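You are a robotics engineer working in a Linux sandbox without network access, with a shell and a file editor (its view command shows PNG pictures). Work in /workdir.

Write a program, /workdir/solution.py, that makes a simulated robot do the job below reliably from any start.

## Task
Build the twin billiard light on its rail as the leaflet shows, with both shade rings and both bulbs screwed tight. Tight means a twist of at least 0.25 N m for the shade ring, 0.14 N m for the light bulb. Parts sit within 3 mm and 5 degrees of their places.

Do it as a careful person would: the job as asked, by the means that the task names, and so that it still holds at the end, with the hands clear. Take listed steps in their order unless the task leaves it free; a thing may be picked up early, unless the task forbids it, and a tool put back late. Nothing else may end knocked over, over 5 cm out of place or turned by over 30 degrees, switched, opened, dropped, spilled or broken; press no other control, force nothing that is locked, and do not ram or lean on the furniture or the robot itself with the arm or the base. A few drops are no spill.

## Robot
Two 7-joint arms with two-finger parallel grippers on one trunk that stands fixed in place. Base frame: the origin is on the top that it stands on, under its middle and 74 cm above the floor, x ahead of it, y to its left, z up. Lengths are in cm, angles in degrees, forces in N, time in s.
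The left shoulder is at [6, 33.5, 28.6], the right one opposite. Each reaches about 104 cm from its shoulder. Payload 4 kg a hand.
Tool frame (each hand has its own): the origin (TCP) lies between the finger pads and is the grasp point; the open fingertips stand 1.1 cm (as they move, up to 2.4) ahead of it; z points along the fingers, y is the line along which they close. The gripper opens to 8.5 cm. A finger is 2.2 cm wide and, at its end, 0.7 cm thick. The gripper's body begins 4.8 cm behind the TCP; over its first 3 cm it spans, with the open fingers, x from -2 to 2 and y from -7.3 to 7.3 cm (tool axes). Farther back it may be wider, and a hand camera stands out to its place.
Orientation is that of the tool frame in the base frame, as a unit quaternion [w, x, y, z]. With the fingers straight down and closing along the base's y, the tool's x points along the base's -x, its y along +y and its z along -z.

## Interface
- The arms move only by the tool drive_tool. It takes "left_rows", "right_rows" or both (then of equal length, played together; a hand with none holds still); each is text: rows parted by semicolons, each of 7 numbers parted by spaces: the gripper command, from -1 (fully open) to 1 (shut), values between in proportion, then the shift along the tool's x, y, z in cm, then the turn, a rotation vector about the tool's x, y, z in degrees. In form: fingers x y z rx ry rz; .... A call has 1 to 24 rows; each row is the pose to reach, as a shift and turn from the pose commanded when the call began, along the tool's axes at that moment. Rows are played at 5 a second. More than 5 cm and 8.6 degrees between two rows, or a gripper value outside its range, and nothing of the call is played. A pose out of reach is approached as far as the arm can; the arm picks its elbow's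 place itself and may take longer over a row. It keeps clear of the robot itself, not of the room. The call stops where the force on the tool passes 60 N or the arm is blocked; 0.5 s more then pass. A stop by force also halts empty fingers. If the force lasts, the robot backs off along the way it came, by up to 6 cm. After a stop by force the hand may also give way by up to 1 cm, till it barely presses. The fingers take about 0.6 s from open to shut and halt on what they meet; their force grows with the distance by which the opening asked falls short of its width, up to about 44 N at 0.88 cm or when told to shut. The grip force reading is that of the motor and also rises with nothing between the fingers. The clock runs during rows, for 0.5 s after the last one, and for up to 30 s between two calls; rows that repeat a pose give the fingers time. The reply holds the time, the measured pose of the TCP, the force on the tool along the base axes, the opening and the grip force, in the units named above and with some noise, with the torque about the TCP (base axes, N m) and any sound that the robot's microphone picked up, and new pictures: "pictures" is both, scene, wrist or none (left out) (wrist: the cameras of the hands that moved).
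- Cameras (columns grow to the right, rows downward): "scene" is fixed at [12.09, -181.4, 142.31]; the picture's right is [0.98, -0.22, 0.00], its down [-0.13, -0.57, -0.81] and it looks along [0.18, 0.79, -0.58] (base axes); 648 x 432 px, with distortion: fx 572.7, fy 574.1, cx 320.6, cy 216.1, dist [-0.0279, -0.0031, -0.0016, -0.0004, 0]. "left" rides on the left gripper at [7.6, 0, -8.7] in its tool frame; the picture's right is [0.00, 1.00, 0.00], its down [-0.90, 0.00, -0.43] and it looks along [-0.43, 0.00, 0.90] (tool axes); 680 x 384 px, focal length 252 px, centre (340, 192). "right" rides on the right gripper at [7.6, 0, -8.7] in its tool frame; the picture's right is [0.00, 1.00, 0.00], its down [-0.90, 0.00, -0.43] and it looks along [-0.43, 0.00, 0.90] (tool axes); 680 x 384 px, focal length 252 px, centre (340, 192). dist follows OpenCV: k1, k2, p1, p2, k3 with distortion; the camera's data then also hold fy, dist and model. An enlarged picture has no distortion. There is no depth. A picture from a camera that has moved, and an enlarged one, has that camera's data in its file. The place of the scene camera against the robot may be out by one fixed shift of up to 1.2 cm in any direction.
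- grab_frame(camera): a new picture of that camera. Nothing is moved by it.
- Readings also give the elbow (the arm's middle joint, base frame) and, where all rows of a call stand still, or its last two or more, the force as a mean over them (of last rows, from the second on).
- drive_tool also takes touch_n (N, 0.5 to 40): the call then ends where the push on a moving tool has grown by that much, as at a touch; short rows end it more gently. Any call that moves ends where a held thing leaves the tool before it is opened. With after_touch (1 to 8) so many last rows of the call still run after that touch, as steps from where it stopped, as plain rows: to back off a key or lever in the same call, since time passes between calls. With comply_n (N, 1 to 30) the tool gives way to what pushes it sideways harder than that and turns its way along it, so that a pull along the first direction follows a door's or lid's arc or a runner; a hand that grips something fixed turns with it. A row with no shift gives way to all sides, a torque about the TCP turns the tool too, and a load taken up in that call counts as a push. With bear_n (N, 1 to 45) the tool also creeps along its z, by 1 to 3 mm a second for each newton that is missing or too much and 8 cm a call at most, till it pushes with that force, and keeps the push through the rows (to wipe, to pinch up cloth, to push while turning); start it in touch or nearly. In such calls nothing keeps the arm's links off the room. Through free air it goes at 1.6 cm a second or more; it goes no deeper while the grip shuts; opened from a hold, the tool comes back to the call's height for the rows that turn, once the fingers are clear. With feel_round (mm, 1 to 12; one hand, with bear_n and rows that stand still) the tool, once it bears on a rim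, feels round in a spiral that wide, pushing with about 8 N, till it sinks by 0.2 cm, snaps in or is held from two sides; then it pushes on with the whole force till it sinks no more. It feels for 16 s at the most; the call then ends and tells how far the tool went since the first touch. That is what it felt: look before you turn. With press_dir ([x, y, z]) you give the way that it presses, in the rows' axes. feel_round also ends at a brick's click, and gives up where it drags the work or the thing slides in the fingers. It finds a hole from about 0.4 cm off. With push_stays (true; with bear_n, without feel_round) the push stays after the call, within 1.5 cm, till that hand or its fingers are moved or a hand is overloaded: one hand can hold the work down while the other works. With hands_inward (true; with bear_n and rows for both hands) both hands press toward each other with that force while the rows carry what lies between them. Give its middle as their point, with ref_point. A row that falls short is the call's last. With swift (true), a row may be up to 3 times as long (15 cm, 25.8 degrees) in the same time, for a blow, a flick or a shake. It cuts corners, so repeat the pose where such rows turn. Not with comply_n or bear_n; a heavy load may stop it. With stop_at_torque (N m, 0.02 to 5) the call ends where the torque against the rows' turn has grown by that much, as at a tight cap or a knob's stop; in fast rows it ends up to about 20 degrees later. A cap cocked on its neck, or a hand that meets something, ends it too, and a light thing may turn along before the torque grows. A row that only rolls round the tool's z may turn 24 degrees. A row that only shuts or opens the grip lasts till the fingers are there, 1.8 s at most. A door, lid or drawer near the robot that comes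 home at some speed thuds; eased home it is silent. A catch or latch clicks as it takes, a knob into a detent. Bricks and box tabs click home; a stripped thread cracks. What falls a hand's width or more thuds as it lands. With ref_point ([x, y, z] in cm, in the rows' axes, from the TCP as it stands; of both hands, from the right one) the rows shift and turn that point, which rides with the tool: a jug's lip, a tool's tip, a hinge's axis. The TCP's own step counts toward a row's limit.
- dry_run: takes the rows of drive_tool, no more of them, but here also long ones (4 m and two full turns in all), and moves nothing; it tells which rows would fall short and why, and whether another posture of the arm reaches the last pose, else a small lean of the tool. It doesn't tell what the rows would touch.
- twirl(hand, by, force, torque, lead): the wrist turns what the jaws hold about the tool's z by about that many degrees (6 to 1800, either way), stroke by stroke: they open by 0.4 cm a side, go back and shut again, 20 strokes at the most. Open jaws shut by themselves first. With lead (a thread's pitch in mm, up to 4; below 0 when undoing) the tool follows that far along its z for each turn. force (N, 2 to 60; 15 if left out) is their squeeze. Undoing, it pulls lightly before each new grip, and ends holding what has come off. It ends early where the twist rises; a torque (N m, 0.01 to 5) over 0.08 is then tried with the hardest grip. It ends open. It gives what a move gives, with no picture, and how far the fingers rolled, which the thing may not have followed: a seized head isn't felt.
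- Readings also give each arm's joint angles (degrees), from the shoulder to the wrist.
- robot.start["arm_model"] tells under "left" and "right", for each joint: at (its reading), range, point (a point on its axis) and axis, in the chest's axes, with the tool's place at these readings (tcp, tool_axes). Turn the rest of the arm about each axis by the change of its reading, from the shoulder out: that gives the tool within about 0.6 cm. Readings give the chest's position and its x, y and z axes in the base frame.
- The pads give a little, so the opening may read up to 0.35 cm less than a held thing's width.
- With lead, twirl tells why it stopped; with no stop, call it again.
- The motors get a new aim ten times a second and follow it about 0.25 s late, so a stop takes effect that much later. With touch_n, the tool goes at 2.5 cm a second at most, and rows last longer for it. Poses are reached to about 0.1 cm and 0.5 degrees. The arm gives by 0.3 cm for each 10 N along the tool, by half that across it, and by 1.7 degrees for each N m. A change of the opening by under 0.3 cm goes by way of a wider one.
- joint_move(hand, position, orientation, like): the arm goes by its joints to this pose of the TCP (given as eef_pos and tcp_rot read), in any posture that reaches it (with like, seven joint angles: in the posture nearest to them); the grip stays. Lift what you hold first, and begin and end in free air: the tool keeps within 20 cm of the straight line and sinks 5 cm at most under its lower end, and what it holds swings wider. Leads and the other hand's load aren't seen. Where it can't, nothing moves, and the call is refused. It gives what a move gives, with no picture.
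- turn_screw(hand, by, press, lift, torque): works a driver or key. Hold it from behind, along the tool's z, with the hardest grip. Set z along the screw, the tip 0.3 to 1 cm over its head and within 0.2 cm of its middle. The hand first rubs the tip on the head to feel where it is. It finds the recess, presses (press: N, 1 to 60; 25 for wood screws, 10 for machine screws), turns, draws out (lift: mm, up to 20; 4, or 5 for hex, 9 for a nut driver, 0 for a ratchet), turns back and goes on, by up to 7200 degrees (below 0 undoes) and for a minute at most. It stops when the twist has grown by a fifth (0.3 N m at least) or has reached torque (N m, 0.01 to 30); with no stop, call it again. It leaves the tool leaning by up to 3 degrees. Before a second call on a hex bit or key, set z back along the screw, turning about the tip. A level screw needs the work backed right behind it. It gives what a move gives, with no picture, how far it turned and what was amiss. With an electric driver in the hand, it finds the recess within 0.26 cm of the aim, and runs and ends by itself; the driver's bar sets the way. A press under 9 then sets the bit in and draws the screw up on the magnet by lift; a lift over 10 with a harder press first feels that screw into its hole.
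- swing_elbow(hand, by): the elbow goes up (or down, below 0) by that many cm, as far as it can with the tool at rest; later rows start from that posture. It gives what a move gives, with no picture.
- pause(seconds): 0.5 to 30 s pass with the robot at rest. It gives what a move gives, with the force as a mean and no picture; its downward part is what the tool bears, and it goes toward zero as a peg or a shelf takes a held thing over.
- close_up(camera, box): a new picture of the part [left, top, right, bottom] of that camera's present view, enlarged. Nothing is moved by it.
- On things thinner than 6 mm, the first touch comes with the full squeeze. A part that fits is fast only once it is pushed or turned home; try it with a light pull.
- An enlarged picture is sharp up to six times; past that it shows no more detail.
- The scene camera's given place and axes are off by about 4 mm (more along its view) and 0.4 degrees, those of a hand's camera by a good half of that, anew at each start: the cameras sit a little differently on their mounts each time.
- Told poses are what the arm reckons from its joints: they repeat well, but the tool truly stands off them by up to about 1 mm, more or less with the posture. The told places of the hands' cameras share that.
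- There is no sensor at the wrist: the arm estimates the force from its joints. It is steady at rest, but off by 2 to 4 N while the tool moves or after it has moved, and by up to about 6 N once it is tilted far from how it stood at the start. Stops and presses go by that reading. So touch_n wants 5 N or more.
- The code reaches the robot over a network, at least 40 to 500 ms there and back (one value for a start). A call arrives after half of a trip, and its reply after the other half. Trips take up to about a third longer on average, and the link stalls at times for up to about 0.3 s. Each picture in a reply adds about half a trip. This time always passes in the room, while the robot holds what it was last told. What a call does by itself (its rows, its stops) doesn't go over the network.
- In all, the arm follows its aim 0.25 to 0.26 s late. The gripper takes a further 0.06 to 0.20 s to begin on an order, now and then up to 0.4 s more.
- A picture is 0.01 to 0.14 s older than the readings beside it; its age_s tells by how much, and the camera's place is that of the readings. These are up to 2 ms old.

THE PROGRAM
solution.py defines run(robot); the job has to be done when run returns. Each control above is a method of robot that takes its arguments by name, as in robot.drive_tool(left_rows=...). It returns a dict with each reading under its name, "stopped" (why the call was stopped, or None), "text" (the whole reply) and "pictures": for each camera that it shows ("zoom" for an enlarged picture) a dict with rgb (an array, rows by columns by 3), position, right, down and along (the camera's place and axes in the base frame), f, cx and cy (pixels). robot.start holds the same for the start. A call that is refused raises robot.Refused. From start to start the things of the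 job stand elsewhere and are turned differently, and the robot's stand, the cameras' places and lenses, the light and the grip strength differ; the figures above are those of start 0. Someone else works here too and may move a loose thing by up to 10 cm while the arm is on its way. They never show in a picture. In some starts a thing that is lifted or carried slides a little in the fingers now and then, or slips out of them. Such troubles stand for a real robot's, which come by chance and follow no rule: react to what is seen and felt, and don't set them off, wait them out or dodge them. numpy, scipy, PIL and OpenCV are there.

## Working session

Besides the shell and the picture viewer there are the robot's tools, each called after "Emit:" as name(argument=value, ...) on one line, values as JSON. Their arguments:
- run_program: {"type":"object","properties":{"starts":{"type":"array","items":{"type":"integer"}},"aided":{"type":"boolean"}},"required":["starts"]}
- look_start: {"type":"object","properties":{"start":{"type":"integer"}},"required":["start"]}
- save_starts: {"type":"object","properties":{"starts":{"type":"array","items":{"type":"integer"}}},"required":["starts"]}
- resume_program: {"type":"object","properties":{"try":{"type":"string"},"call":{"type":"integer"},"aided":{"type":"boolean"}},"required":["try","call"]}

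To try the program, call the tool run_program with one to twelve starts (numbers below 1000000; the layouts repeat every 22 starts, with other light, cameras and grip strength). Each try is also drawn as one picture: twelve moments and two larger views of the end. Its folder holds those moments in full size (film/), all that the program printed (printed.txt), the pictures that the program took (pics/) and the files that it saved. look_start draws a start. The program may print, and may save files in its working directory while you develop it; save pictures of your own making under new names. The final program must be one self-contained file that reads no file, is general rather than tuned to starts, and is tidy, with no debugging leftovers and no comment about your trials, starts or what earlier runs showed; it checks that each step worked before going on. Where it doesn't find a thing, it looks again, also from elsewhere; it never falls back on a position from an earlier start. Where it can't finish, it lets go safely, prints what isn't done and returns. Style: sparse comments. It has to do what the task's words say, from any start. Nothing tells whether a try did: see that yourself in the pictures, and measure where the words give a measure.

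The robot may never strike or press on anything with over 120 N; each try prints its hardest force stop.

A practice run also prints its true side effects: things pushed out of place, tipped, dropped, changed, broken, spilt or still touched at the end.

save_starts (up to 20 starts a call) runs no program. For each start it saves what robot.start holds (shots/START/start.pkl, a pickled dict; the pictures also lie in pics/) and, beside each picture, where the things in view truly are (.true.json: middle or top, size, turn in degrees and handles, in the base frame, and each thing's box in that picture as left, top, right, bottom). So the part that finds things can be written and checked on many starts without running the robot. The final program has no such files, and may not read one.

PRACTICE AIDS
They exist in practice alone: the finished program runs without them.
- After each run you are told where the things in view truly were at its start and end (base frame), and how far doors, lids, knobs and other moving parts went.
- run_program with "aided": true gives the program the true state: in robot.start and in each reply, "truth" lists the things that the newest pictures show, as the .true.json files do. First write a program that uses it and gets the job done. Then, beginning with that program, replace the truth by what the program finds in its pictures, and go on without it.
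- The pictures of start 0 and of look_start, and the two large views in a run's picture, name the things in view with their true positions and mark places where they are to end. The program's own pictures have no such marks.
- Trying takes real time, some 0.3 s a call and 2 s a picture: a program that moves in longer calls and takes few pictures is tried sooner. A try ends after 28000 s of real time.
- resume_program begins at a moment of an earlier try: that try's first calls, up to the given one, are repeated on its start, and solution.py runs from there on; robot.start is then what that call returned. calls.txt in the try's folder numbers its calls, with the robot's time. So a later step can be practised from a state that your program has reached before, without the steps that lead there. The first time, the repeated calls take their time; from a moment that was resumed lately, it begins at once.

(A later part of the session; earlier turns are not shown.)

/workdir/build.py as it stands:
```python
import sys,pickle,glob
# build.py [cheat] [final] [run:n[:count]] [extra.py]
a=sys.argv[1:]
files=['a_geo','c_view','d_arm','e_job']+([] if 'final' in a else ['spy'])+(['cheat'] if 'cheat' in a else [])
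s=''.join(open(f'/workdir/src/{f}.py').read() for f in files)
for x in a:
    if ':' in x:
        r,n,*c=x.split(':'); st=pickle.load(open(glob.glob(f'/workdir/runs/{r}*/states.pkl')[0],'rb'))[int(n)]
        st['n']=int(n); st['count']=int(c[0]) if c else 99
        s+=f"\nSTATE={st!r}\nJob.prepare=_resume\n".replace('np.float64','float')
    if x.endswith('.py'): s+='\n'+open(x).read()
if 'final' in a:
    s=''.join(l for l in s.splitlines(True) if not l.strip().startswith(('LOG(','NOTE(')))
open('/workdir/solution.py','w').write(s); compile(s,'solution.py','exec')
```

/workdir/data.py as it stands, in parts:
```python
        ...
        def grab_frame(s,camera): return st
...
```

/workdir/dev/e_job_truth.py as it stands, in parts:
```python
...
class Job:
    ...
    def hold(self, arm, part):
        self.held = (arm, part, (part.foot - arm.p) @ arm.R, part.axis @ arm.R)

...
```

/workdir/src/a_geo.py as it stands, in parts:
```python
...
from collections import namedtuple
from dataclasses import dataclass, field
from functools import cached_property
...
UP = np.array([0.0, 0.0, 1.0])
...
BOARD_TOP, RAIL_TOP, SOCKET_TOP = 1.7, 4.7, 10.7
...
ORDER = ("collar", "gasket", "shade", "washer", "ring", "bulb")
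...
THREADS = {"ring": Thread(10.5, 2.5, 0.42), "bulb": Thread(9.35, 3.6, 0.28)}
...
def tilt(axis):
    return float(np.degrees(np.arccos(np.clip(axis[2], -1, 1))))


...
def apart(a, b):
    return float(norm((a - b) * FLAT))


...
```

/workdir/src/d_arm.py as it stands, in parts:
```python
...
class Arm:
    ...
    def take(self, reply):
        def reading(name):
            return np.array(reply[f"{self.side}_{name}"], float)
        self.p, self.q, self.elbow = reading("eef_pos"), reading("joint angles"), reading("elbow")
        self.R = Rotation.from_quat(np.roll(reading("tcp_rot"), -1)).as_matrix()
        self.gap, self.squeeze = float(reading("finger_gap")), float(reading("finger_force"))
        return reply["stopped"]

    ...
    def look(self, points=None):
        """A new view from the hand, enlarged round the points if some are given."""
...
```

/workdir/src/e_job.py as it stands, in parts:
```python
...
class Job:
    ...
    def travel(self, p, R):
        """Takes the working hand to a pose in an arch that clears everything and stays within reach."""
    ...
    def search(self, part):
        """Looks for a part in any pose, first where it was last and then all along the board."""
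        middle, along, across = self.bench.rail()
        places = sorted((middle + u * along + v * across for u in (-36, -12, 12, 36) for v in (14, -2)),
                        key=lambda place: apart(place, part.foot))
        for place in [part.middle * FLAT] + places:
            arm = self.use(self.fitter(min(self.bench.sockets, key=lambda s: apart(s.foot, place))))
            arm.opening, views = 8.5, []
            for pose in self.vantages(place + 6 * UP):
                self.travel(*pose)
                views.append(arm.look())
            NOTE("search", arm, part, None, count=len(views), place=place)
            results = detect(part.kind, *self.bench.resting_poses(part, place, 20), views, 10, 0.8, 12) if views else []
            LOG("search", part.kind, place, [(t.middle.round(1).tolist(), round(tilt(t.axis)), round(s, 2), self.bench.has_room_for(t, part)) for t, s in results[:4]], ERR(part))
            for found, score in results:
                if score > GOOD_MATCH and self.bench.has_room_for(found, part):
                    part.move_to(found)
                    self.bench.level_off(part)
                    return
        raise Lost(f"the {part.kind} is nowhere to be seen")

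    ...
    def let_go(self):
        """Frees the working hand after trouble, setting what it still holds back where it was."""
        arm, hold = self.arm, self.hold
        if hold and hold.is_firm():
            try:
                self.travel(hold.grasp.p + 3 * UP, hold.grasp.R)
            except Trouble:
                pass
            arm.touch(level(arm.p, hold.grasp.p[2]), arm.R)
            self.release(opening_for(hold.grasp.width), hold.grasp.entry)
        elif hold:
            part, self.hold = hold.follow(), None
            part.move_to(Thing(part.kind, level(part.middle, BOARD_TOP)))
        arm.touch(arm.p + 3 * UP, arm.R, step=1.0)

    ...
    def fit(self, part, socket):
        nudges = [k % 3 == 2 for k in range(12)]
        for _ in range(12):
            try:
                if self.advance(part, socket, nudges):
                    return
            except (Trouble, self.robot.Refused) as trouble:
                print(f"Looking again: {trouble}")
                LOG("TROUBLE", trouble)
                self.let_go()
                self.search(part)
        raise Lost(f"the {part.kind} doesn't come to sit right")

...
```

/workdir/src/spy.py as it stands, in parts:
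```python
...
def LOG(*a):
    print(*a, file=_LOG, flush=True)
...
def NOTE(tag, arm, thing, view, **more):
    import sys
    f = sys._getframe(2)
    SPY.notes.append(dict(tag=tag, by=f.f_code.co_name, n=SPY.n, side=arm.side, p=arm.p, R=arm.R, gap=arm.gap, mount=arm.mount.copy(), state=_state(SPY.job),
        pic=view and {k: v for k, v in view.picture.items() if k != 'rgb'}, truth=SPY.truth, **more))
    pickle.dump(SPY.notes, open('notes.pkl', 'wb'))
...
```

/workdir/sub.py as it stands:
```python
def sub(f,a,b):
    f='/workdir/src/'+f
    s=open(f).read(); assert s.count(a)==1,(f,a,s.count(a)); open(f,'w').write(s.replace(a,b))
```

```bash
cd /workdir && cat > dev/slip.py <<'EOF'
# practice only: opens the fingers during a carry
_ID={(12, -181, 142): 0, (77, -42, 144): 1, (31, -121, 137): 2, (105, 8, 99): 3, (119, -4, 91): 4, (78, -12, 112): 5, (111, 4, 97): 6, (39, -85, 121): 7, (112, -2, 96): 8, (86, 2, 110): 9, (54, -96, 41): 10, (26, -51, 98): 11, (46, -103, 104): 12, (117, 5, 90): 13, (19, -112, 89): 14, (122, -14, 87): 15, (31, -141, 120): 16, (46, -133, 123): 17, (120, -4, 92): 18, (39, -141, 120): 19, (64, -79, 80): 20, (78, -33, 110): 21}
_SL={}
def _scen():
    i=_ID.get(tuple(round(x) for x in SPY.start['pictures']['scene']['position']),0) if 'scene' in (SPY.start.get('pictures') or {}) else 0
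    if 'rng' not in _SL: _SL['rng']=np.random.default_rng(i+SEED)
    return PLAN[i%len(PLAN)]
_play=Arm.play
def _play2(self, rows, **o):
    import sys
    h=SPY.job and SPY.job.hold
    if h and h.part.kind in _scen() and len(rows)>3 and sys._getframe(3).f_code.co_name=='travel' and sys._getframe(4).f_code.co_name=='approach' and _SL.get(id(h.part),0)<1:
        _SL[id(h.part)]=_SL.get(id(h.part),0)+1
        k=int(_SL['rng'].integers(0,len(rows)-1))
        f=np.clip(1-self.opening/4.25,-1,1); g=np.clip(1-(self.gap+0.6)/4.25,-1,1)
        rows=(list(rows)+[rows[-1]]*3)[:k+3]
        text=";".join(" ".join(f"{v:.4f}" for v in (f if i<k else g,*row)) for i,row in enumerate(rows))
        LOG('FORCED SLIP',h.part.kind,k)
        self.take(self.robot.drive_tool(**{self.side+"_rows":text}))
        _play(self,[np.zeros(6)])
        self.robot.grab_frame(camera='scene')
        return "the held thing left the tool"
    return _play(self,rows,**o)
Arm.play=_play2
_adv=Job.advance
def _adv2(self,part,socket,*a):
    if part.kind in THREADS and apart(part.foot,socket.foot)<0.6 and part.foot[2]<SOCKET_TOP+0.1 and tilt(part.axis)<6: return True
    return _adv(self,part,socket,*a)
Job.advance=_adv2
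_prep=Job.prepare
def _prep2(self):
    _prep(self); s=_scen(); last=max(ORDER.index(k) for k in s)
    self.todo=[(p,k) for p,k in self.todo if ORDER.index(p.kind)<=last and (p.kind in s or p.kind in ('collar','gasket','shade'))]
Job.prepare=_prep2
_fit3=Job.fit
def _fit4(self,part,socket):
    try: _fit3(self,part,socket)
    except (Lost,Trouble) as e:
        LOG('FAILED',part.kind,e); print('FAILED',part.kind,e)
        if part.kind in ('collar','gasket','shade'): raise
        self.let_go()
Job.fit=_fit4
EOF
cat > /tmp/plan.py <<'EOF'
SEED=0
PLAN=[('collar',),('collar','gasket'),('gasket',),('gasket','shade'),('shade',),('shade',),('washer','ring'),('washer','bulb'),('ring','bulb'),('bulb',)]
EOF
python - <<'EOF'
import sys; sys.path.insert(0,'/workdir')
from sub import sub
sub('e_job.py','''                self.travel(*pose)
                views.append(arm.look())
            NOTE(''','''                with suppress(Trouble):
                    self.travel(*pose)
                views.append(arm.look())
            NOTE(''')
sub('e_job.py','''            try:
                self.travel(hold.grasp.p + 3 * UP, hold.grasp.R)
            except Trouble:
                pass
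''','''            with suppress(Trouble):
                self.travel(hold.grasp.p + 3 * UP, hold.grasp.R)
''')
sub('a_geo.py','from dataclasses','from contextlib import suppress\nfrom dataclasses')
sub('e_job.py','''        nudges = [k % 3 == 2 for k in range(12)]
        for _ in range(12):''','''        nudges = [k % 3 == 2 for k in range(12)]
        for _ in range(7):''')
EOF
python build.py /tmp/plan.py dev/slip.py
```

```text
(no output)
```

Emit:
run_program(starts=[0,1,2,3,4,5,6,7,8,9], aided=true)

```text
start 0: the program ran to its end; ended at 679 s after 202 calls; force stops 0; side effects: none; picture: runs/023_start0/film.png
truly, at the start (base frame, cm): ribbed lamp collar middle [49.1, -17.3, 3.6], turned 135.0 degrees; shade gasket middle [42.8, -23.7, 4.4], turned 135.0 degrees; lamp shade middle [21.6, -20.2, 4.7], turned 135.0 degrees; brass washer middle [36.4, -30.1, 4.3], turned 135.0 degrees; ribbed lamp collar middle [68.2, 1.8, 3.6], turned 135.0 degrees; shade gasket middle [74.6, 8.1, 4.4], turned 135.0 degrees; lamp shade middle [71.1, 29.3, 4.7], turned 135.0 degrees; brass washer middle [81.0, 14.5, 4.3], turned 135.0 degrees; shade ring middle [30.1, -36.4, 2.4], turned 135.0 degrees; light bulb middle [55.9, -10.6, 6.0], turned 135.0 degrees; shade ring middle [87.3, 20.9, 2.4], turned 135.0 degrees; light bulb middle [61.5, -4.9, 6.0], turned 135.0 degrees; light rail middle [46.7, 4.2, 6.2], turned 45.0 degrees; billiard light leaflet middle [27.5, 29.6, 13.3], turned 44.0 degrees; lamp work board middle [50.6, 0.4, 2.3], turned 45.0 degrees
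truly, at the end (base frame, cm): ribbed lamp collar middle [49.1, -17.3, 3.6], turned 135.0 degrees; shade gasket middle [42.8, -23.7, 4.4], turned 135.0 degrees; lamp shade middle [21.6, -20.2, 4.7], turned 135.0 degrees; brass washer middle [36.4, -30.1, 4.3], turned 135.0 degrees; ribbed lamp collar middle [52.4, 10.5, 7.6], turned 141.0 degrees; shade gasket middle [74.6, 8.1, 4.4], turned 135.0 degrees; lamp shade middle [71.1, 29.3, 4.7], turned 135.0 degrees; brass washer middle [81.0, 14.5, 4.3], turned 135.0 degrees; shade ring middle [30.1, -36.4, 2.4], turned 135.0 degrees; light bulb middle [55.9, -10.6, 6.0], turned 135.0 degrees; shade ring middle [87.3, 20.9, 2.4], turned 135.0 degrees; light bulb middle [61.5, -4.9, 6.0], turned 135.0 degrees; billiard light leaflet middle [27.5, 29.6, 13.3], turned 44.0 degrees; teal t-shirt middle [43.8, 67.7, 3.5], its own corners (two of the hem, then the upper outer ends) [[46.4, 73.7, 0.1], [46.1, 66.8, 0.1], [35.6, 61.0, 0.1], [39.4, 68.8, 0.1]], the middle of its top edge [41.2, 68.1, 7.7], 17% lying open
Looking again: the left arm stopped: the held thing left the tool
Looking again: the collar lies where no hand can take it
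Looking again: the collar isn't where it was
Looking again: the collar isn't where it was
Looking again: the collar lies where no hand can take it
Looking again: the collar sits too far askew in the fingers
Looking again: the collar isn't where it was
FAILED collar the collar doesn't come to sit right
Giving up: the collar doesn't come to sit right
Not fitted: collar, collar

start 1: the program ran to its end; ended at 633 s after 320 calls; force stops 0; side effects: none; picture: runs/023_start1/film.png
truly, at the start (base frame, cm): ribbed lamp collar middle [49.1, -17.3, 3.6], turned 135.0 degrees; shade gasket middle [42.8, -23.7, 4.4], turned 135.0 degrees; lamp shade middle [21.6, -20.2, 4.7], turned 135.0 degrees; brass washer middle [36.4, -30.1, 4.3], turned 135.0 degrees; ribbed lamp collar middle [68.2, 1.8, 3.6], turned 135.0 degrees; shade gasket middle [74.6, 8.1, 4.4], turned 135.0 degrees; lamp shade middle [71.1, 29.3, 4.7], turned 135.0 degrees; brass washer middle [81.0, 14.5, 4.3], turned 135.0 degrees; shade ring middle [30.1, -36.4, 2.4], turned 135.0 degrees; light bulb middle [55.9, -10.6, 6.0], turned 135.0 degrees; shade ring middle [87.3, 20.9, 2.4], turned 135.0 degrees; light bulb middle [61.5, -5.0, 6.0], turned 135.0 degrees; light rail middle [46.7, 4.2, 6.2], turned 45.0 degrees; billiard light leaflet middle [36.9, 33.2, 13.3], turned 41.0 degrees; lamp work board middle [50.6, 0.4, 2.3], turned 45.0 degrees
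truly, at the end (base frame, cm): ribbed lamp collar middle [37.8, -4.6, 6.6], turned 152.0 degrees; shade gasket middle [37.9, -4.6, 8.8], turned -167.0 degrees; lamp shade middle [21.6, -20.1, 4.7], turned 135.0 degrees; brass washer middle [36.4, -30.0, 4.3], turned 135.0 degrees; ribbed lamp collar middle [55.5, 13.1, 6.6], turned 128.0 degrees; shade gasket middle [55.5, 13.0, 8.8], turned -65.0 degrees; lamp shade middle [71.1, 29.3, 4.7], turned 135.0 degrees; brass washer middle [80.9, 14.6, 4.3], turned 135.0 degrees; shade ring middle [30.0, -36.4, 2.4], turned 135.0 degrees; light bulb middle [55.8, -10.6, 6.0], turned 135.0 degrees; shade ring middle [87.3, 20.9, 2.4], turned 135.0 degrees; light bulb middle [61.5, -4.9, 6.0], turned 135.0 degrees; billiard light leaflet middle [36.9, 33.2, 13.3], turned 41.0 degrees; teal t-shirt middle [43.8, 67.7, 3.5], its own corners (two of the hem, then the upper outer ends) [[46.4, 73.7, 0.1], [46.1, 66.8, 0.1], [35.6, 61.0, 0.1], [39.4, 68.8, 0.1]], the middle of its top edge [41.2, 68.1, 7.7], 17% lying open
Looking again: the left arm stopped: the held thing left the tool
Looking again: the right arm stopped: the held thing left the tool
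Looking again: the right arm stopped: the held thing left the tool
Looking again: the left arm stopped: the held thing left the tool
The light is built; both rings and both bulbs are tight.

start 2: the program ran to its end; ended at 396 s after 261 calls; force stops 0; side effects: none; picture: runs/023_start2/film.png
truly, at the start (base frame, cm): ribbed lamp collar middle [49.1, -17.3, 3.6], turned 135.0 degrees; shade gasket middle [42.8, -23.7, 4.4], turned 135.0 degrees; lamp shade middle [21.6, -20.2, 4.7], turned 135.0 degrees; brass washer middle [36.4, -30.1, 4.3], turned 135.0 degrees; ribbed lamp collar middle [68.2, 1.8, 3.6], turned 135.0 degrees; shade gasket middle [74.6, 8.1, 4.4], turned 135.0 degrees; lamp shade middle [71.1, 29.3, 4.7], turned 135.0 degrees; brass washer middle [81.0, 14.5, 4.3], turned 135.0 degrees; shade ring middle [30.1, -36.4, 2.4], turned 135.0 degrees; light bulb middle [55.9, -10.6, 6.0], turned 135.0 degrees; shade ring middle [87.3, 20.9, 2.4], turned 135.0 degrees; light bulb middle [61.5, -5.0, 6.0], turned 135.0 degrees; teal t-shirt middle [43.8, 67.7, 3.5], its own corners (two of the hem, then the upper outer ends) [[46.4, 73.7, 0.1], [46.1, 66.8, 0.1], [35.6, 61.0, 0.1], [39.4, 68.8, 0.1]], the middle of its top edge [41.2, 68.1, 7.7], 17% lying open; polisher lid middle [2.9, 83.5, 33.1], turned to -0.0 degrees (shut 0.0, open 102.0); polishing pad middle [2.8, 83.4, 25.6], turned to -0.0 degrees (shut 0.0, open 360.0); ball polisher middle [2.5, 83.1, 25.4], turned 135.0 degrees
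truly, at the end (base frame, cm): ribbed lamp collar middle [37.9, -4.6, 6.6], turned 135.0 degrees; shade gasket middle [37.9, -4.6, 8.8], turned -154.0 degrees; lamp shade middle [21.6, -20.2, 4.7], turned 135.0 degrees; brass washer middle [36.4, -30.0, 4.3], turned 135.0 degrees; ribbed lamp collar middle [55.5, 13.0, 6.6], turned 151.0 degrees; shade gasket middle [55.5, 13.1, 8.8], turned 133.0 degrees; lamp shade middle [71.0, 29.4, 4.7], turned 135.0 degrees; brass washer middle [80.9, 14.5, 4.3], turned 135.0 degrees; shade ring middle [30.1, -36.4, 2.4], turned 135.0 degrees; light bulb middle [55.8, -10.6, 6.0], turned 135.0 degrees; shade ring middle [87.3, 20.9, 2.4], turned 135.0 degrees; light bulb middle [61.5, -4.9, 6.0], turned 135.0 degrees; teal t-shirt middle [43.8, 67.7, 3.5], its own corners (two of the hem, then the upper outer ends) [[46.4, 73.7, 0.1], [46.1, 66.8, 0.1], [35.6, 61.0, 0.1], [39.4, 68.8, 0.1]], the middle of its top edge [41.2, 68.1, 7.7], 17% lying open; billiard light leaflet middle [24.3, 17.2, 13.3], turned 49.0 degrees
truly, parts that move: polisher lid turns from 0 (shut) to 102 (open) degrees: -0 at the start, -0 to -0 on the way, -0 at the end; polishing pad turns from 0 (shut) to 360 (open) degrees: -0 at the start, -0 to -0 on the way, -0 at the end
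Looking again: the right arm stopped: the held thing left the tool
Looking again: the left arm stopped: the held thing left the tool
The light is built; both rings and both bulbs are tight.

start 3: the program ran to its end; ended at 662 s after 397 calls; force stops 0; side effects: none; picture: runs/023_start3/film.png
truly, at the start (base frame, cm): ribbed lamp collar middle [49.1, -17.3, 3.6], turned 135.0 degrees; shade gasket middle [42.8, -23.7, 4.4], turned 135.0 degrees; lamp shade middle [21.6, -20.2, 4.7], turned 135.0 degrees; brass washer middle [36.4, -30.1, 4.3], turned 135.0 degrees; ribbed lamp collar middle [68.2, 1.8, 3.6], turned 135.0 degrees; shade gasket middle [74.6, 8.1, 4.4], turned 135.0 degrees; lamp shade middle [71.1, 29.3, 4.7], turned 135.0 degrees; brass washer middle [81.0, 14.5, 4.3], turned 135.0 degrees; shade ring middle [30.1, -36.4, 2.4], turned 135.0 degrees; light bulb middle [55.9, -10.6, 6.0], turned 135.0 degrees; shade ring middle [87.3, 20.9, 2.4], turned 135.0 degrees; light bulb middle [61.5, -5.0, 6.0], turned 135.0 degrees; light rail middle [46.7, 4.2, 6.2], turned 45.0 degrees; billiard light leaflet middle [34.3, 32.9, 13.3], turned 43.0 degrees; lamp work board middle [50.6, 0.4, 2.3], turned 45.0 degrees; teal t-shirt middle [43.8, 67.7, 3.5], its own corners (two of the hem, then the upper outer ends) [[46.4, 73.7, 0.1], [46.1, 66.8, 0.1], [35.6, 61.0, 0.1], [39.4, 68.8, 0.1]], the middle of its top edge [41.2, 68.1, 7.7], 17% lying open
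truly, at the end (base frame, cm): ribbed lamp collar middle [37.9, -4.6, 6.6], turned 149.0 degrees; shade gasket middle [37.9, -4.6, 8.8], turned 173.0 degrees; lamp shade middle [37.8, -4.6, 12.0], turned 148.0 degrees; brass washer middle [36.4, -30.0, 4.3], turned 135.0 degrees; ribbed lamp collar middle [55.6, 13.1, 6.6], turned 151.0 degrees; lamp shade middle [55.5, 13.0, 12.0], turned 139.0 degrees; brass washer middle [80.9, 14.5, 4.3], turned 135.0 degrees; shade ring middle [30.1, -36.4, 2.4], turned 135.0 degrees; light bulb middle [55.9, -10.6, 6.0], turned 135.0 degrees; shade ring middle [87.3, 20.9, 2.4], turned 135.0 degrees; light bulb middle [61.5, -4.9, 6.0], turned 135.0 degrees; billiard light leaflet middle [34.3, 32.9, 13.3], turned 43.0 degrees; teal t-shirt middle [43.8, 67.7, 3.5], its own corners (two of the hem, then the upper outer ends) [[46.4, 73.7, 0.1], [46.1, 66.8, 0.1], [35.6, 61.0, 0.1], [39.4, 68.8, 0.1]], the middle of its top edge [41.2, 68.1, 7.7], 17% lying open
truly, parts that move: polisher lid turns from 0 (shut) to 102 (open) degrees: -0 at the start, -0 to -0 on the way, -0 at the end
Looking again: the right arm stopped: the held thing left the tool
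Looking again: the left arm stopped: the held thing left the tool
Looking again: the left arm stopped: the held thing left the tool
Looking again: the right arm stopped: the held thing left the tool
The light is built; both rings and both bulbs are tight.

start 4: the program ran to its end; ended at 659 s after 354 calls; force stops 0; side effects: none; picture: runs/023_start4/film.png
truly, at the start (base frame, cm): ribbed lamp collar middle [49.1, -17.3, 3.6], turned 135.0 degrees; shade gasket middle [42.8, -23.7, 4.4], turned 135.0 degrees; lamp shade middle [21.6, -20.2, 4.7], turned 135.0 degrees; brass washer middle [36.4, -30.1, 4.3], turned 135.0 degrees; ribbed lamp collar middle [68.2, 1.8, 3.6], turned 135.0 degrees; shade gasket middle [74.6, 8.1, 4.4], turned 135.0 degrees; lamp shade middle [71.1, 29.3, 4.7], turned 135.0 degrees; brass washer middle [81.0, 14.5, 4.3], turned 135.0 degrees; shade ring middle [30.1, -36.4, 2.4], turned 135.0 degrees; light bulb middle [55.9, -10.6, 6.0], turned 135.0 degrees; shade ring middle [87.3, 20.9, 2.4], turned 135.0 degrees; light bulb middle [61.5, -4.9, 6.0], turned 135.0 degrees; billiard light leaflet middle [29.0, 28.3, 13.3], turned 41.0 degrees; light rail middle [46.7, 4.2, 6.2], turned 45.0 degrees; lamp work board middle [50.6, 0.4, 2.3], turned 45.0 degrees
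truly, at the end (base frame, cm): ribbed lamp collar middle [37.9, -4.5, 6.6], turned 150.0 degrees; shade gasket middle [37.9, -4.6, 8.8], turned 172.0 degrees; lamp shade middle [37.9, -4.7, 12.0], turned 110.0 degrees; brass washer middle [36.4, -30.0, 4.3], turned 135.0 degrees; ribbed lamp collar middle [55.5, 13.1, 6.6], turned 150.0 degrees; shade gasket middle [55.5, 13.0, 8.8], turned 134.0 degrees; lamp shade middle [55.5, 13.2, 12.0], turned 138.0 degrees; brass washer middle [80.9, 14.5, 4.3], turned 135.0 degrees; shade ring middle [30.0, -36.4, 2.4], turned 135.0 degrees; light bulb middle [55.8, -10.6, 6.0], turned 135.0 degrees; shade ring middle [87.3, 20.9, 2.4], turned 135.0 degrees; light bulb middle [61.5, -4.9, 6.0], turned 135.0 degrees; billiard light leaflet middle [29.0, 28.3, 13.3], turned 41.0 degrees; teal t-shirt middle [43.8, 67.7, 3.5], its own corners (two of the hem, then the upper outer ends) [[46.4, 73.7, 0.1], [46.1, 66.8, 0.1], [35.6, 61.0, 0.1], [39.4, 68.8, 0.1]], the middle of its top edge [41.2, 68.1, 7.7], 17% lying open
Looking again: the left arm stopped: the held thing left the tool
Looking again: the right arm stopped: the held thing left the tool
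The light is built; both rings and both bulbs are tight.

start 5: the program ran to its end; ended at 559 s after 340 calls; force stops 0; side effects: none; picture: runs/023_start5/film.png
truly, at the start (base frame, cm): ribbed lamp collar middle [49.1, -17.3, 3.6], turned 135.0 degrees; shade gasket middle [42.8, -23.7, 4.4], turned 135.0 degrees; lamp shade middle [21.6, -20.2, 4.7], turned 135.0 degrees; brass washer middle [36.4, -30.1, 4.3], turned 135.0 degrees; ribbed lamp collar middle [68.2, 1.8, 3.6], turned 135.0 degrees; shade gasket middle [74.6, 8.1, 4.4], turned 135.0 degrees; lamp shade middle [71.1, 29.3, 4.7], turned 135.0 degrees; brass washer middle [81.0, 14.5, 4.3], turned 135.0 degrees; shade ring middle [30.1, -36.4, 2.4], turned 135.0 degrees; light bulb middle [55.9, -10.6, 6.0], turned 135.0 degrees; shade ring middle [87.3, 20.9, 2.4], turned 135.0 degrees; light bulb middle [61.5, -5.0, 6.0], turned 135.0 degrees; teal t-shirt middle [43.8, 67.7, 3.5], its own corners (two of the hem, then the upper outer ends) [[46.4, 73.7, 0.1], [46.1, 66.8, 0.1], [35.6, 61.0, 0.1], [39.4, 68.7, 0.1]], the middle of its top edge [41.2, 68.1, 7.7], 17% lying open; lamp work board middle [50.6, 0.4, 2.3], turned 45.0 degrees; polisher switch middle [-2.8, 66.5, 21.0], turned to -24.0 degrees (shut -24.0, open 24.0); light rail middle [46.7, 4.2, 6.2], turned 45.0 degrees
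truly, at the end (base frame, cm): ribbed lamp collar middle [37.9, -4.5, 6.6], turned 150.0 degrees; shade gasket middle [37.9, -4.6, 8.8], turned 169.0 degrees; lamp shade middle [37.8, -4.7, 12.0], turned 119.0 degrees; brass washer middle [36.4, -30.1, 4.3], turned 135.0 degrees; ribbed lamp collar middle [55.6, 13.1, 6.6], turned 120.0 degrees; shade gasket middle [55.5, 13.0, 8.8], turned 136.0 degrees; lamp shade middle [55.6, 13.0, 12.0], turned 137.0 degrees; brass washer middle [81.0, 14.5, 4.3], turned 135.0 degrees; shade ring middle [30.0, -36.4, 2.4], turned 135.0 degrees; light bulb middle [55.9, -10.6, 6.0], turned 135.0 degrees; shade ring middle [87.3, 20.9, 2.4], turned 135.0 degrees; light bulb middle [61.5, -4.9, 6.0], turned 135.0 degrees; teal t-shirt middle [43.8, 67.7, 3.5], its own corners (two of the hem, then the upper outer ends) [[46.4, 73.7, 0.1], [46.1, 66.8, 0.1], [35.6, 61.0, 0.1], [39.4, 68.7, 0.1]], the middle of its top edge [41.2, 68.1, 7.7], 17% lying open
truly, parts that move: polisher switch turns from -24 (shut) to 24 (open) degrees: -24 at the start, -24 to -24 on the way, -24 at the end
Looking again: the left arm stopped: the held thing left the tool
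Looking again: the right arm stopped: the held thing left the tool
The light is built; both rings and both bulbs are tight.

start 6: the program ran to its end; ended at 983 s after 573 calls; force stops 0; side effects: none; picture: runs/023_start6/film.png
truly, at the start (base frame, cm): ribbed lamp collar middle [49.1, -17.3, 3.6], turned 135.0 degrees; shade gasket middle [42.8, -23.7, 4.4], turned 135.0 degrees; lamp shade middle [21.6, -20.2, 4.7], turned 135.0 degrees; brass washer middle [36.4, -30.1, 4.3], turned 135.0 degrees; ribbed lamp collar middle [68.2, 1.8, 3.6], turned 135.0 degrees; shade gasket middle [74.6, 8.1, 4.4], turned 135.0 degrees; lamp shade middle [71.1, 29.3, 4.7], turned 135.0 degrees; brass washer middle [81.0, 14.5, 4.3], turned 135.0 degrees; shade ring middle [30.1, -36.4, 2.4], turned 135.0 degrees; light bulb middle [55.9, -10.6, 6.0], turned 135.0 degrees; shade ring middle [87.3, 20.9, 2.4], turned 135.0 degrees; light bulb middle [61.5, -5.0, 6.0], turned 135.0 degrees; light rail middle [46.7, 4.2, 6.2], turned 45.0 degrees; billiard light leaflet middle [24.9, 24.8, 13.3], turned 46.0 degrees; lamp work board middle [50.6, 0.4, 2.3], turned 45.0 degrees
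truly, at the end (base frame, cm): ribbed lamp collar middle [37.8, -4.5, 6.6], turned 147.0 degrees; lamp shade middle [37.8, -4.6, 12.0], turned 133.0 degrees; brass washer middle [37.9, -4.6, 9.4], turned -117.0 degrees; ribbed lamp collar middle [55.6, 13.1, 6.6], turned 149.0 degrees; shade gasket middle [55.6, 13.1, 8.8], turned 133.0 degrees; lamp shade middle [43.3, 17.8, 4.6], turned 112.0 degrees; brass washer middle [55.5, 13.1, 9.2], turned 84.0 degrees; shade ring middle [37.8, -4.6, 11.2], turned -171.0 degrees; light bulb middle [55.8, -10.6, 6.0], turned 135.0 degrees; shade ring middle [55.5, 13.1, 11.2], turned 140.0 degrees; light bulb middle [61.5, -4.9, 6.0], turned 135.0 degrees; billiard light leaflet middle [24.9, 24.8, 13.3], turned 46.0 degrees; teal t-shirt middle [43.8, 67.7, 3.5], its own corners (two of the hem, then the upper outer ends) [[46.4, 73.7, 0.1], [46.1, 66.8, 0.1], [35.6, 61.0, 0.1], [39.4, 68.8, 0.1]], the middle of its top edge [41.2, 68.1, 7.7], 17% lying open
Looking again: the right arm stopped: the held thing left the tool
Looking again: the fingers missed the washer
Looking again: the left arm stopped: the held thing left the tool
Looking again: the left arm stopped: the held thing left the tool
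Looking again: the right arm stopped: the held thing left the tool
The light is built; both rings and both bulbs are tight.

start 7: the program ran to its end; ended at 2169 s after 1114 calls; force stops 0; side effects: none; picture: runs/023_start7/film.png
truly, at the start (base frame, cm): ribbed lamp collar middle [49.1, -17.3, 3.6], turned 135.0 degrees; shade gasket middle [42.8, -23.7, 4.4], turned 135.0 degrees; lamp shade middle [21.6, -20.2, 4.7], turned 135.0 degrees; brass washer middle [36.4, -30.1, 4.3], turned 135.0 degrees; ribbed lamp collar middle [68.2, 1.8, 3.6], turned 135.0 degrees; shade gasket middle [74.6, 8.1, 4.4], turned 135.0 degrees; lamp shade middle [71.1, 29.3, 4.7], turned 135.0 degrees; brass washer middle [81.0, 14.5, 4.3], turned 135.0 degrees; shade ring middle [30.1, -36.4, 2.4], turned 135.0 degrees; light bulb middle [55.9, -10.6, 6.0], turned 135.0 degrees; shade ring middle [87.3, 20.9, 2.4], turned 135.0 degrees; light bulb middle [61.5, -5.0, 6.0], turned 135.0 degrees; light rail middle [46.7, 4.2, 6.2], turned 45.0 degrees; billiard light leaflet middle [22.8, 22.9, 13.3], turned 45.0 degrees; lamp work board middle [50.6, 0.4, 2.3], turned 45.0 degrees
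truly, at the end (base frame, cm): ribbed lamp collar middle [37.9, -4.7, 6.6], turned 153.0 degrees; lamp shade middle [37.8, -4.7, 12.0], turned 136.0 degrees; brass washer middle [37.3, -9.2, 10.6], turned 180.0 degrees; ribbed lamp collar middle [55.5, 13.1, 6.6], turned 120.0 degrees; shade gasket middle [55.5, 13.1, 8.8], turned -16.0 degrees; lamp shade middle [61.6, 25.5, 6.5], turned 88.0 degrees; brass washer middle [66.9, 18.0, 1.9], turned 70.0 degrees; shade ring middle [30.1, -36.4, 2.4], turned 135.0 degrees; light bulb middle [37.8, -4.6, 13.2], turned 59.0 degrees; shade ring middle [87.3, 20.9, 2.4], turned 135.0 degrees; light bulb middle [54.9, 14.0, 12.3], turned -148.0 degrees; teal t-shirt middle [43.8, 67.7, 3.5], its own corners (two of the hem, then the upper outer ends) [[46.4, 73.7, 0.1], [46.1, 66.8, 0.1], [35.6, 61.0, 0.1], [39.4, 68.8, 0.1]], the middle of its top edge [41.2, 68.1, 7.7], 17% lying open; billiard light leaflet middle [22.8, 22.9, 13.3], turned 45.0 degrees
Looking again: the left arm stopped: stopped in row 12 (left hand): the held thing left the tool; the commanded pose is now the measured one
Looking again: the right arm stopped: the held thing left the tool
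Looking again: the fingers missed the washer
Looking again: the fingers missed the washer
Looking again: the fingers don't get round the washer
Looking again: the fingers don't get round the washer
Looking again: the fingers don't get round the washer
Looking again: the fingers don't get round the washer
FAILED washer the washer doesn't come to sit right
Looking again: the left arm stopped: the held thing left the tool
Looking again: the fingers missed the washer
Looking again: the fingers missed the washer
Looking again: the washer isn't where it was
Looking again: the washer isn't where it was
Looking again: the washer isn't where it was
Looking again: the washer isn't where it was
FAILED washer the washer doesn't come to sit right
Looking again: the right arm stopped: the held thing left the tool
Looking again: the left arm stopped: the held thing left the tool
Looking again: the bulb doesn't show in the fingers
Looking again: the socket doesn't show
Looking again: the socket doesn't show
Looking again: the socket doesn't show
Looking again: the socket doesn't show
FAILED bulb the bulb doesn't come to sit right
The light is built; both rings and both bulbs are tight.

start 8: the program ran to its end; ended at 1354 s after 637 calls; force stops 0; side effects: none; picture: runs/023_start8/film.png
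truly, at the start (base frame, cm): ribbed lamp collar middle [49.1, -17.3, 3.6], turned 135.0 degrees; shade gasket middle [42.8, -23.7, 4.4], turned 135.0 degrees; lamp shade middle [21.6, -20.2, 4.7], turned 135.0 degrees; brass washer middle [36.4, -30.1, 4.3], turned 135.0 degrees; ribbed lamp collar middle [68.2, 1.8, 3.6], turned 135.0 degrees; shade gasket middle [74.6, 8.1, 4.4], turned 135.0 degrees; lamp shade middle [71.1, 29.3, 4.7], turned 135.0 degrees; brass washer middle [81.0, 14.5, 4.3], turned 135.0 degrees; shade ring middle [30.1, -36.4, 2.4], turned 135.0 degrees; light bulb middle [55.9, -10.6, 6.0], turned 135.0 degrees; shade ring middle [87.3, 20.9, 2.4], turned 135.0 degrees; light bulb middle [61.5, -5.0, 6.0], turned 135.0 degrees; light rail middle [46.7, 4.2, 6.2], turned 45.0 degrees; billiard light leaflet middle [25.0, 22.5, 13.3], turned 34.0 degrees; lamp work board middle [50.6, 0.4, 2.3], turned 45.0 degrees
truly, at the end (base frame, cm): ribbed lamp collar middle [37.9, -4.5, 6.6], turned 150.0 degrees; lamp shade middle [37.8, -4.6, 12.0], turned 133.0 degrees; brass washer middle [36.4, -30.1, 4.3], turned 135.0 degrees; ribbed lamp collar middle [55.5, 13.1, 6.6], turned 149.0 degrees; lamp shade middle [55.5, 13.1, 12.0], turned 134.0 degrees; brass washer middle [81.0, 14.5, 4.3], turned 135.0 degrees; shade ring middle [37.9, -4.6, 11.2], turned -172.0 degrees; light bulb middle [37.9, -4.6, 13.2], turned -173.0 degrees; shade ring middle [55.6, 13.0, 9.9], turned 135.0 degrees; light bulb middle [54.4, 17.0, 11.3], turned 112.0 degrees; billiard light leaflet middle [25.0, 22.5, 13.3], turned 34.0 degrees; teal t-shirt middle [43.8, 67.7, 3.5], its own corners (two of the hem, then the upper outer ends) [[46.4, 73.7,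 0.1], [46.1, 66.8, 0.1], [35.6, 61.0, 0.1], [39.4, 68.8, 0.1]], the middle of its top edge [41.2, 68.1, 7.7], 17% lying open
Looking again: the left arm stopped: the held thing left the tool
Looking again: the right arm stopped: the held thing left the tool
Looking again: the right arm stopped: the held thing left the tool
Looking again: the left arm stopped: the held thing left the tool
Looking again: the fingers don't get round the bulb
Looking again: the bulb isn't where it was
Looking again: the bulb isn't where it was
Looking again: the bulb isn't where it was
Looking again: the bulb isn't where it was
Looking again: the bulb isn't where it was
FAILED bulb the bulb doesn't come to sit right
The light is built; both rings and both bulbs are tight.

start 9: the program ran to its end; ended at 2399 s after 815 calls; force stops 0; side effects: none; picture: runs/023_start9/film.png
truly, at the start (base frame, cm): ribbed lamp collar middle [49.1, -17.3, 3.6], turned 135.0 degrees; shade gasket middle [42.8, -23.7, 4.4], turned 135.0 degrees; lamp shade middle [21.6, -20.2, 4.7], turned 135.0 degrees; brass washer middle [36.4, -30.1, 4.3], turned 135.0 degrees; ribbed lamp collar middle [68.2, 1.8, 3.6], turned 135.0 degrees; shade gasket middle [74.6, 8.1, 4.4], turned 135.0 degrees; lamp shade middle [71.1, 29.3, 4.7], turned 135.0 degrees; brass washer middle [81.0, 14.5, 4.3], turned 135.0 degrees; shade ring middle [30.1, -36.4, 2.4], turned 135.0 degrees; light bulb middle [55.9, -10.6, 6.0], turned 135.0 degrees; shade ring middle [87.3, 20.9, 2.4], turned 135.0 degrees; light bulb middle [61.5, -5.0, 6.0], turned 135.0 degrees; light rail middle [46.7, 4.2, 6.2], turned 45.0 degrees; billiard light leaflet middle [30.7, 28.6, 13.3], turned 56.0 degrees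; lamp work board middle [50.6, 0.4, 2.3], turned 45.0 degrees
truly, at the end (base frame, cm): ribbed lamp collar middle [37.9, -4.5, 6.6], turned 149.0 degrees; lamp shade middle [37.8, -4.6, 12.0], turned 132.0 degrees; brass washer middle [36.4, -30.0, 4.3], turned 135.0 degrees; ribbed lamp collar middle [55.5, 13.1, 6.6], turned 151.0 degrees; shade gasket middle [55.6, 13.0, 8.8], turned 135.0 degrees; lamp shade middle [50.6, 20.5, 7.9], turned 120.0 degrees; brass washer middle [80.9, 14.5, 4.3], turned 135.0 degrees; shade ring middle [30.1, -36.4, 2.4], turned 135.0 degrees; light bulb middle [37.9, -4.6, 13.2], turned -180.0 degrees; shade ring middle [87.3, 20.9, 2.4], turned 135.0 degrees; light bulb middle [43.6, 23.4, 4.1], turned -6.0 degrees; billiard light leaflet middle [30.7, 28.6, 13.3], turned 56.0 degrees; teal t-shirt middle [43.8, 67.7, 3.5], its own corners (two of the hem, then the upper outer ends) [[46.4, 73.7, 0.1], [46.1, 66.8, 0.1], [35.6, 61.0, 0.1], [39.4, 68.8, 0.1]], the middle of its top edge [41.2, 68.1, 7.7], 17% lying open
Looking again: the collar isn't where it was
Looking again: the right arm stopped: the held thing left the tool
Looking again: the left arm stopped: the held thing left the tool
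Looking again: the bulb isn't where it was
Looking again: the fingers don't get round the bulb
Looking again: the bulb isn't where it was
Looking again: the bulb isn't where it was
FAILED bulb the bulb is nowhere to be seen
The light is built; both rings and both bulbs are tight.
```

```bash
cd /workdir; for s in 6 7 9; do echo == $s; grep -n "^FIT" runs/023_start$s/log.txt | tr '\n' ' '; echo; grep -n "'shade', (" runs/023_start$s/log.txt | grep -o "^[0-9]*: *[0-9]* \|('shade', ([^)]*), [0-9]*)" | tr '\n' ' ' | sed "s/'shade', //g" | tail -c 700; echo; done
```

```text
== 6
39:FIT 49 collar 1 75:FIT 83 collar 0 112:FIT 118 gasket 0 171:FIT 173 gasket 1 231:FIT 231 shade 1 266:FIT 263 shade 0 304:FIT 298 washer 0 387:FIT 383 washer 1 467:FIT 461 ring 1 522:FIT 515 ring 0 
91:  287  ((37.9, -4.6, 14.3), 0) 292:  288  ((37.8, -4.5, 14.3), 0) 294:  290  ((37.9, -4.6, 14.2), 0) 295:  291  ((37.8, -4.5, 14.1), 0) 296:  292  ((37.8, -4.6, 14.1), 0) 297:  293  ((37.8, -4.5, 12.0), 0) 299:  294  ((37.8, -4.6, 12.0), 0) 420:  417  ((56.3, 13.1, 12.6), 15) 422:  419  ((55.4, 13.1, 12.0), 0) 441:  438  ((55.4, 13.1, 12.0), 1) 443:  440  ((55.3, 13.0, 12.2), 3) 445:  442  ((44.3, 17.0, 8.1), 64) 446:  443  ((44.5, 17.3, 8.1), 64) 448:  444  ((46.8, 15.4, 7.4), 37) 449:  445  ((46.7, 15.4, 7.4), 37) 451:  447  ((46.7, 15.5, 7.4), 37) 454:  450  ((46.6, 15.5, 7.4), 37) 457:  453  ((46.6, 15.5, 7.4), 36) 459:  455  ((46.3, 15.5, 7.2), 33) 460:  456  ((43.3, 17.8, 4.6), 18) 
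== 7
39:FIT 49 collar 1 73:FIT 80 collar 0 109:FIT 113 gasket 0 164:FIT 166 gasket 1 238:FIT 240 shade 1 274:FIT 273 shade 0 311:FIT 308 washer 0 590:FIT 598 washer 1 744:FIT 763 bulb 0 807:FIT 825 bulb 1 
638  ((56.2, 13.0, 12.6), 13) 631:  640  ((55.4, 13.0, 12.0), 0) 648:  659  ((55.4, 13.0, 12.0), 1) 651:  662  ((55.4, 13.1, 12.0), 0) 662:  674  ((56.6, 14.0, 12.9), 25) 664:  677  ((58.9, 16.1, 11.1), 55) 666:  679  ((62.7, 19.9, 12.6), 94) 668:  681  ((60.3, 24.7, 6.7), 24) 670:  682  ((60.4, 24.7, 6.7), 24) 675:  687  ((61.1, 24.5, 6.8), 25) 677:  689  ((60.4, 24.8, 6.7), 23) 679:  690  ((60.4, 24.8, 6.7), 24) 694:  708  ((61.2, 24.6, 6.8), 25) 696:  710  ((60.5, 24.8, 6.6), 23) 698:  711  ((60.5, 24.8, 6.6), 24) 713:  730  ((60.6, 24.9, 6.6), 23) 728:  748  ((60.6, 24.8, 6.6), 23) 730:  749  ((61.3, 24.6, 6.7), 24) 732:  751  ((60.7, 24.9, 6.6), 23) 1014:  1044  ((61.6, 25.5, 6.5), 21) 
== 9
39:FIT 49 collar 1 74:FIT 81 collar 0 121:FIT 128 gasket 0 172:FIT 176 gasket 1 225:FIT 226 shade 1 260:FIT 258 shade 0 296:FIT 292 bulb 0 358:FIT 354 bulb 1 
  272  ((21.8, -20.1, 4.8), 1) 275:  273  ((21.9, -20.1, 7.6), 1) 277:  275  ((38.0, -4.6, 15.4), 0) 278:  276  ((37.9, -4.6, 15.4), 0) 280:  278  ((37.9, -4.6, 15.3), 0) 282:  280  ((37.8, -4.6, 14.2), 0) 283:  281  ((37.9, -4.6, 14.3), 0) 284:  282  ((37.9, -4.5, 14.2), 0) 286:  284  ((37.9, -4.6, 14.2), 0) 287:  285  ((37.8, -4.7, 14.2), 0) 288:  286  ((37.9, -4.5, 14.1), 0) 289:  287  ((37.8, -4.6, 12.0), 0) 417:  423  ((55.5, 13.6, 12.4), 9) 419:  425  ((55.5, 13.2, 12.0), 0) 421:  426  ((55.6, 13.7, 12.5), 11) 422:  428  ((55.5, 13.7, 12.5), 11) 424:  430  ((55.6, 13.9, 12.7), 16) 426:  432  ((55.0, 14.9, 12.9), 27) 445:  458  ((50.6, 20.5, 7.9), 49) 446:  459  ((50.6, 20.5, 7.9), 50) 
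```

```bash
cd /workdir && f(){ sed -n "$2p" runs/$1/log.txt | sed 's/drive //; s/  */ /g; s/\[ /[/g; s/stopped in //; s/; the commanded pose is now the measured one//; s/ q \[[^]]*\]//' | cut -c1-210; }; f 023_start6 401,446
```

```text
 397 close ('washer', (80.9, 14.5, 7.1), 0)
held washer [0.01 -0.05 -0.02] 0.92 0.0 slid [0.02 -0.05 -0.07] 0.91 0.6 -0.007 ERR [0.04 -0.03 0.09] tilt 0/0
FORCED SLIP washer 9
 398 t641 l [65.78 14.49 18.72] F [0 3 0] g 6.34 0.0 ('washer', (69.9, 14.3, 1.9), 0)
 399 t643 l [65.78 14.49 18.72] F [0 3 -1] g 0.0 24.5 
TROUBLE the left arm stopped: the held thing left the tool
 401 t645 l [65.76 14.54 21.82] F [0 2 -1] g 0.0 25.0 
 402 t650 l [67.95 20.33 24.06] F [0 0 0] g 8.51 0.0 
 404 t653 l [63.56 6.24 23.28] F [-1 2 0] g 8.51 0.0 
 406 t660 l [56.45 16.89 24.49] F [-2 1 0] g 8.51 0.1 
 407 t662 l [67.13 17.86 24.91] F [0 0 -2] g 8.51 0.0 
 409 t665 l [57.1 6.27 21. ] F [0 2 -1] g 8.51 0.1 
 410 t667 swing l [57.11 6.28 21.02] F [0 0 -2] g 8.51 0.0 
search washer [66.07 14.37 0. ] [([69.8, 14.3, 1.8], 2, np.float64(0.88), True), ([69.8, 14.3, 1.9], 7, np.float64(0.87), True), ([69.8, 14.3, 1.9], 17, np.float64(0.83), True), ([69.8, 14.3, 2.1], 9, np.float6
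choose washer left 9.7 [69.98 14.34 3.82] yaw 30 z [-0.08 -0.04 -1. ] 5.8 False [15. 67. 0. 42. -4. 75. -43.]
 412 t682 l [70.22 14.51 13.01] F [0 3 0] g 6.91 0.0 
confirm washer [0.02 0. 0. ] 0.94 ERR [-0.04 -0.03 -0.05] tilt 0/0
 415 t686 l [70.21 14.47 6.79] F [-1 0 0] g 6.91 0.1 
confirm washer [0.02 0.01 0. ] 0.91 ERR [-0.02 -0.03 -0.05] tilt 0/0
 417 t689 l [70.18 14.23 4.3 ] F [1 2 6] g 6.91 0.0 ('collar', (55.5, 13.1, 6.6), 0) ('shade', (56.3, 13.1, 12.6), 15)
confirm washer [0.03 0.03 0. ] 0.94 ERR [0. 0. -0.05] tilt 0/0
 419 t690 l [70.09 14.58 6.29] F [-1 2 -1] g 6.91 0.1 ('shade', (55.4, 13.1, 12.0), 0)
choose washer left 9.8 [70.04 14.38 3.82] yaw 30 z [-0.08 -0.04 -1. ] 5.8 False [14. 67. 0. 41. -4. 75. -43.]
 420 t694 l [70.28 14.48 13.07] F [-1 1 2] g 6.91 0.0 
confirm washer [-0.05 -0.03 0. ] 0.94 ERR [-0.05 -0.03 -0.05] tilt 0/0
 423 t698 l [70.23 14.5 6.7 ] F [-1 2 1] g 6.91 0.0 
confirm washer [0.04 -0.01 0. ] 0.92 ERR [-0.01 -0.04 -0.05] tilt 0/0
 425 t700 l [70.05 14.28 4.27] F [-1 0 6] g 6.91 0.0 
confirm washer [0. 0.03 0. ] 0.95 ERR [-0. -0.01 -0.05] tilt 0/0
 427 t702 l [70.22 14.53 6.33] F [-1 1 -1] g 6.91 0.1 
choose washer left 9.8 [70.04 14.37 3.82] yaw 30 z [-0.08 -0.04 -1. ] 5.8 False [14. 67. 0. 41. -4. 75. -43.]
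 428 t705 l [70.21 14.46 13.11] F [0 0 0] g 6.91 0.0 
confirm washer [-0.02 -0.04 0. ] 0.94 ERR [-0.03 -0.05 -0.05] tilt 0/0
 431 t709 l [70.24 14.52 6.81] F [1 3 1] g 6.91 0.0 
confirm washer [0.01 0.02 0. ] 0.92 ERR [-0.02 -0.03 -0.05] tilt 0/0
 433 t712 l [70.04 14.36 3.74] F [1 2 1] g 6.91 0.0 
confirm washer [-0.02 0.01 0. ] 0.95 ERR [-0.03 -0.02 -0.05] tilt 0/0
 435 t714 l [69.98 14.37 3.55] F [1 0 2] g 6.91 0.0 
 436 t715 l [70.04 14.3 3.78] F [-1 0 0] g 6.91 0.0 
 437 t716 l [70.06 14.42 3.77] F [0 0 -1] g 6.91 0.0 
 438 t717 l [69.93 14.35 3.89] F [2 1 0] g 6.91 0.0 ('shade', (55.4, 13.1, 12.0), 1)
 439 t719 l [69.91 14.37 3.88] F [3 2 0] g 5.7 33.5 ('washer', (69.8, 14.3, 1.9), 0) ('bulb', (55.8, -10.6, 6.0), 0)
 440 t720 l [69.97 14.36 6.88] F [-1 2 -1] g 5.7 33.0 ('shade', (55.3, 13.0, 12.2), 3) ('washer', (69.9, 14.3, 4.9), 1) IN [0.07 0. 1.98]
held washer [-0.09 0.01 0.02] 0.93 0.8 slid [-0.14 0.01 -0.08] 0.92 1.1 -0.003 ERR [-0.04 -0.02 -0.03] tilt 1/1
 442 t724 l [51.24 14.17 15.33] F [1 2 0] g 5.7 32.4 ('shade', (44.3, 17.0, 8.1), 64) ('washer', (51.2, 14.2, 13.3), 0) IN [0.14 -0.01 2.03]
 443 close ('gasket', (55.6, 13.1, 8.8), 0) ('shade', (44.5, 17.3, 8.1), 64)
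```

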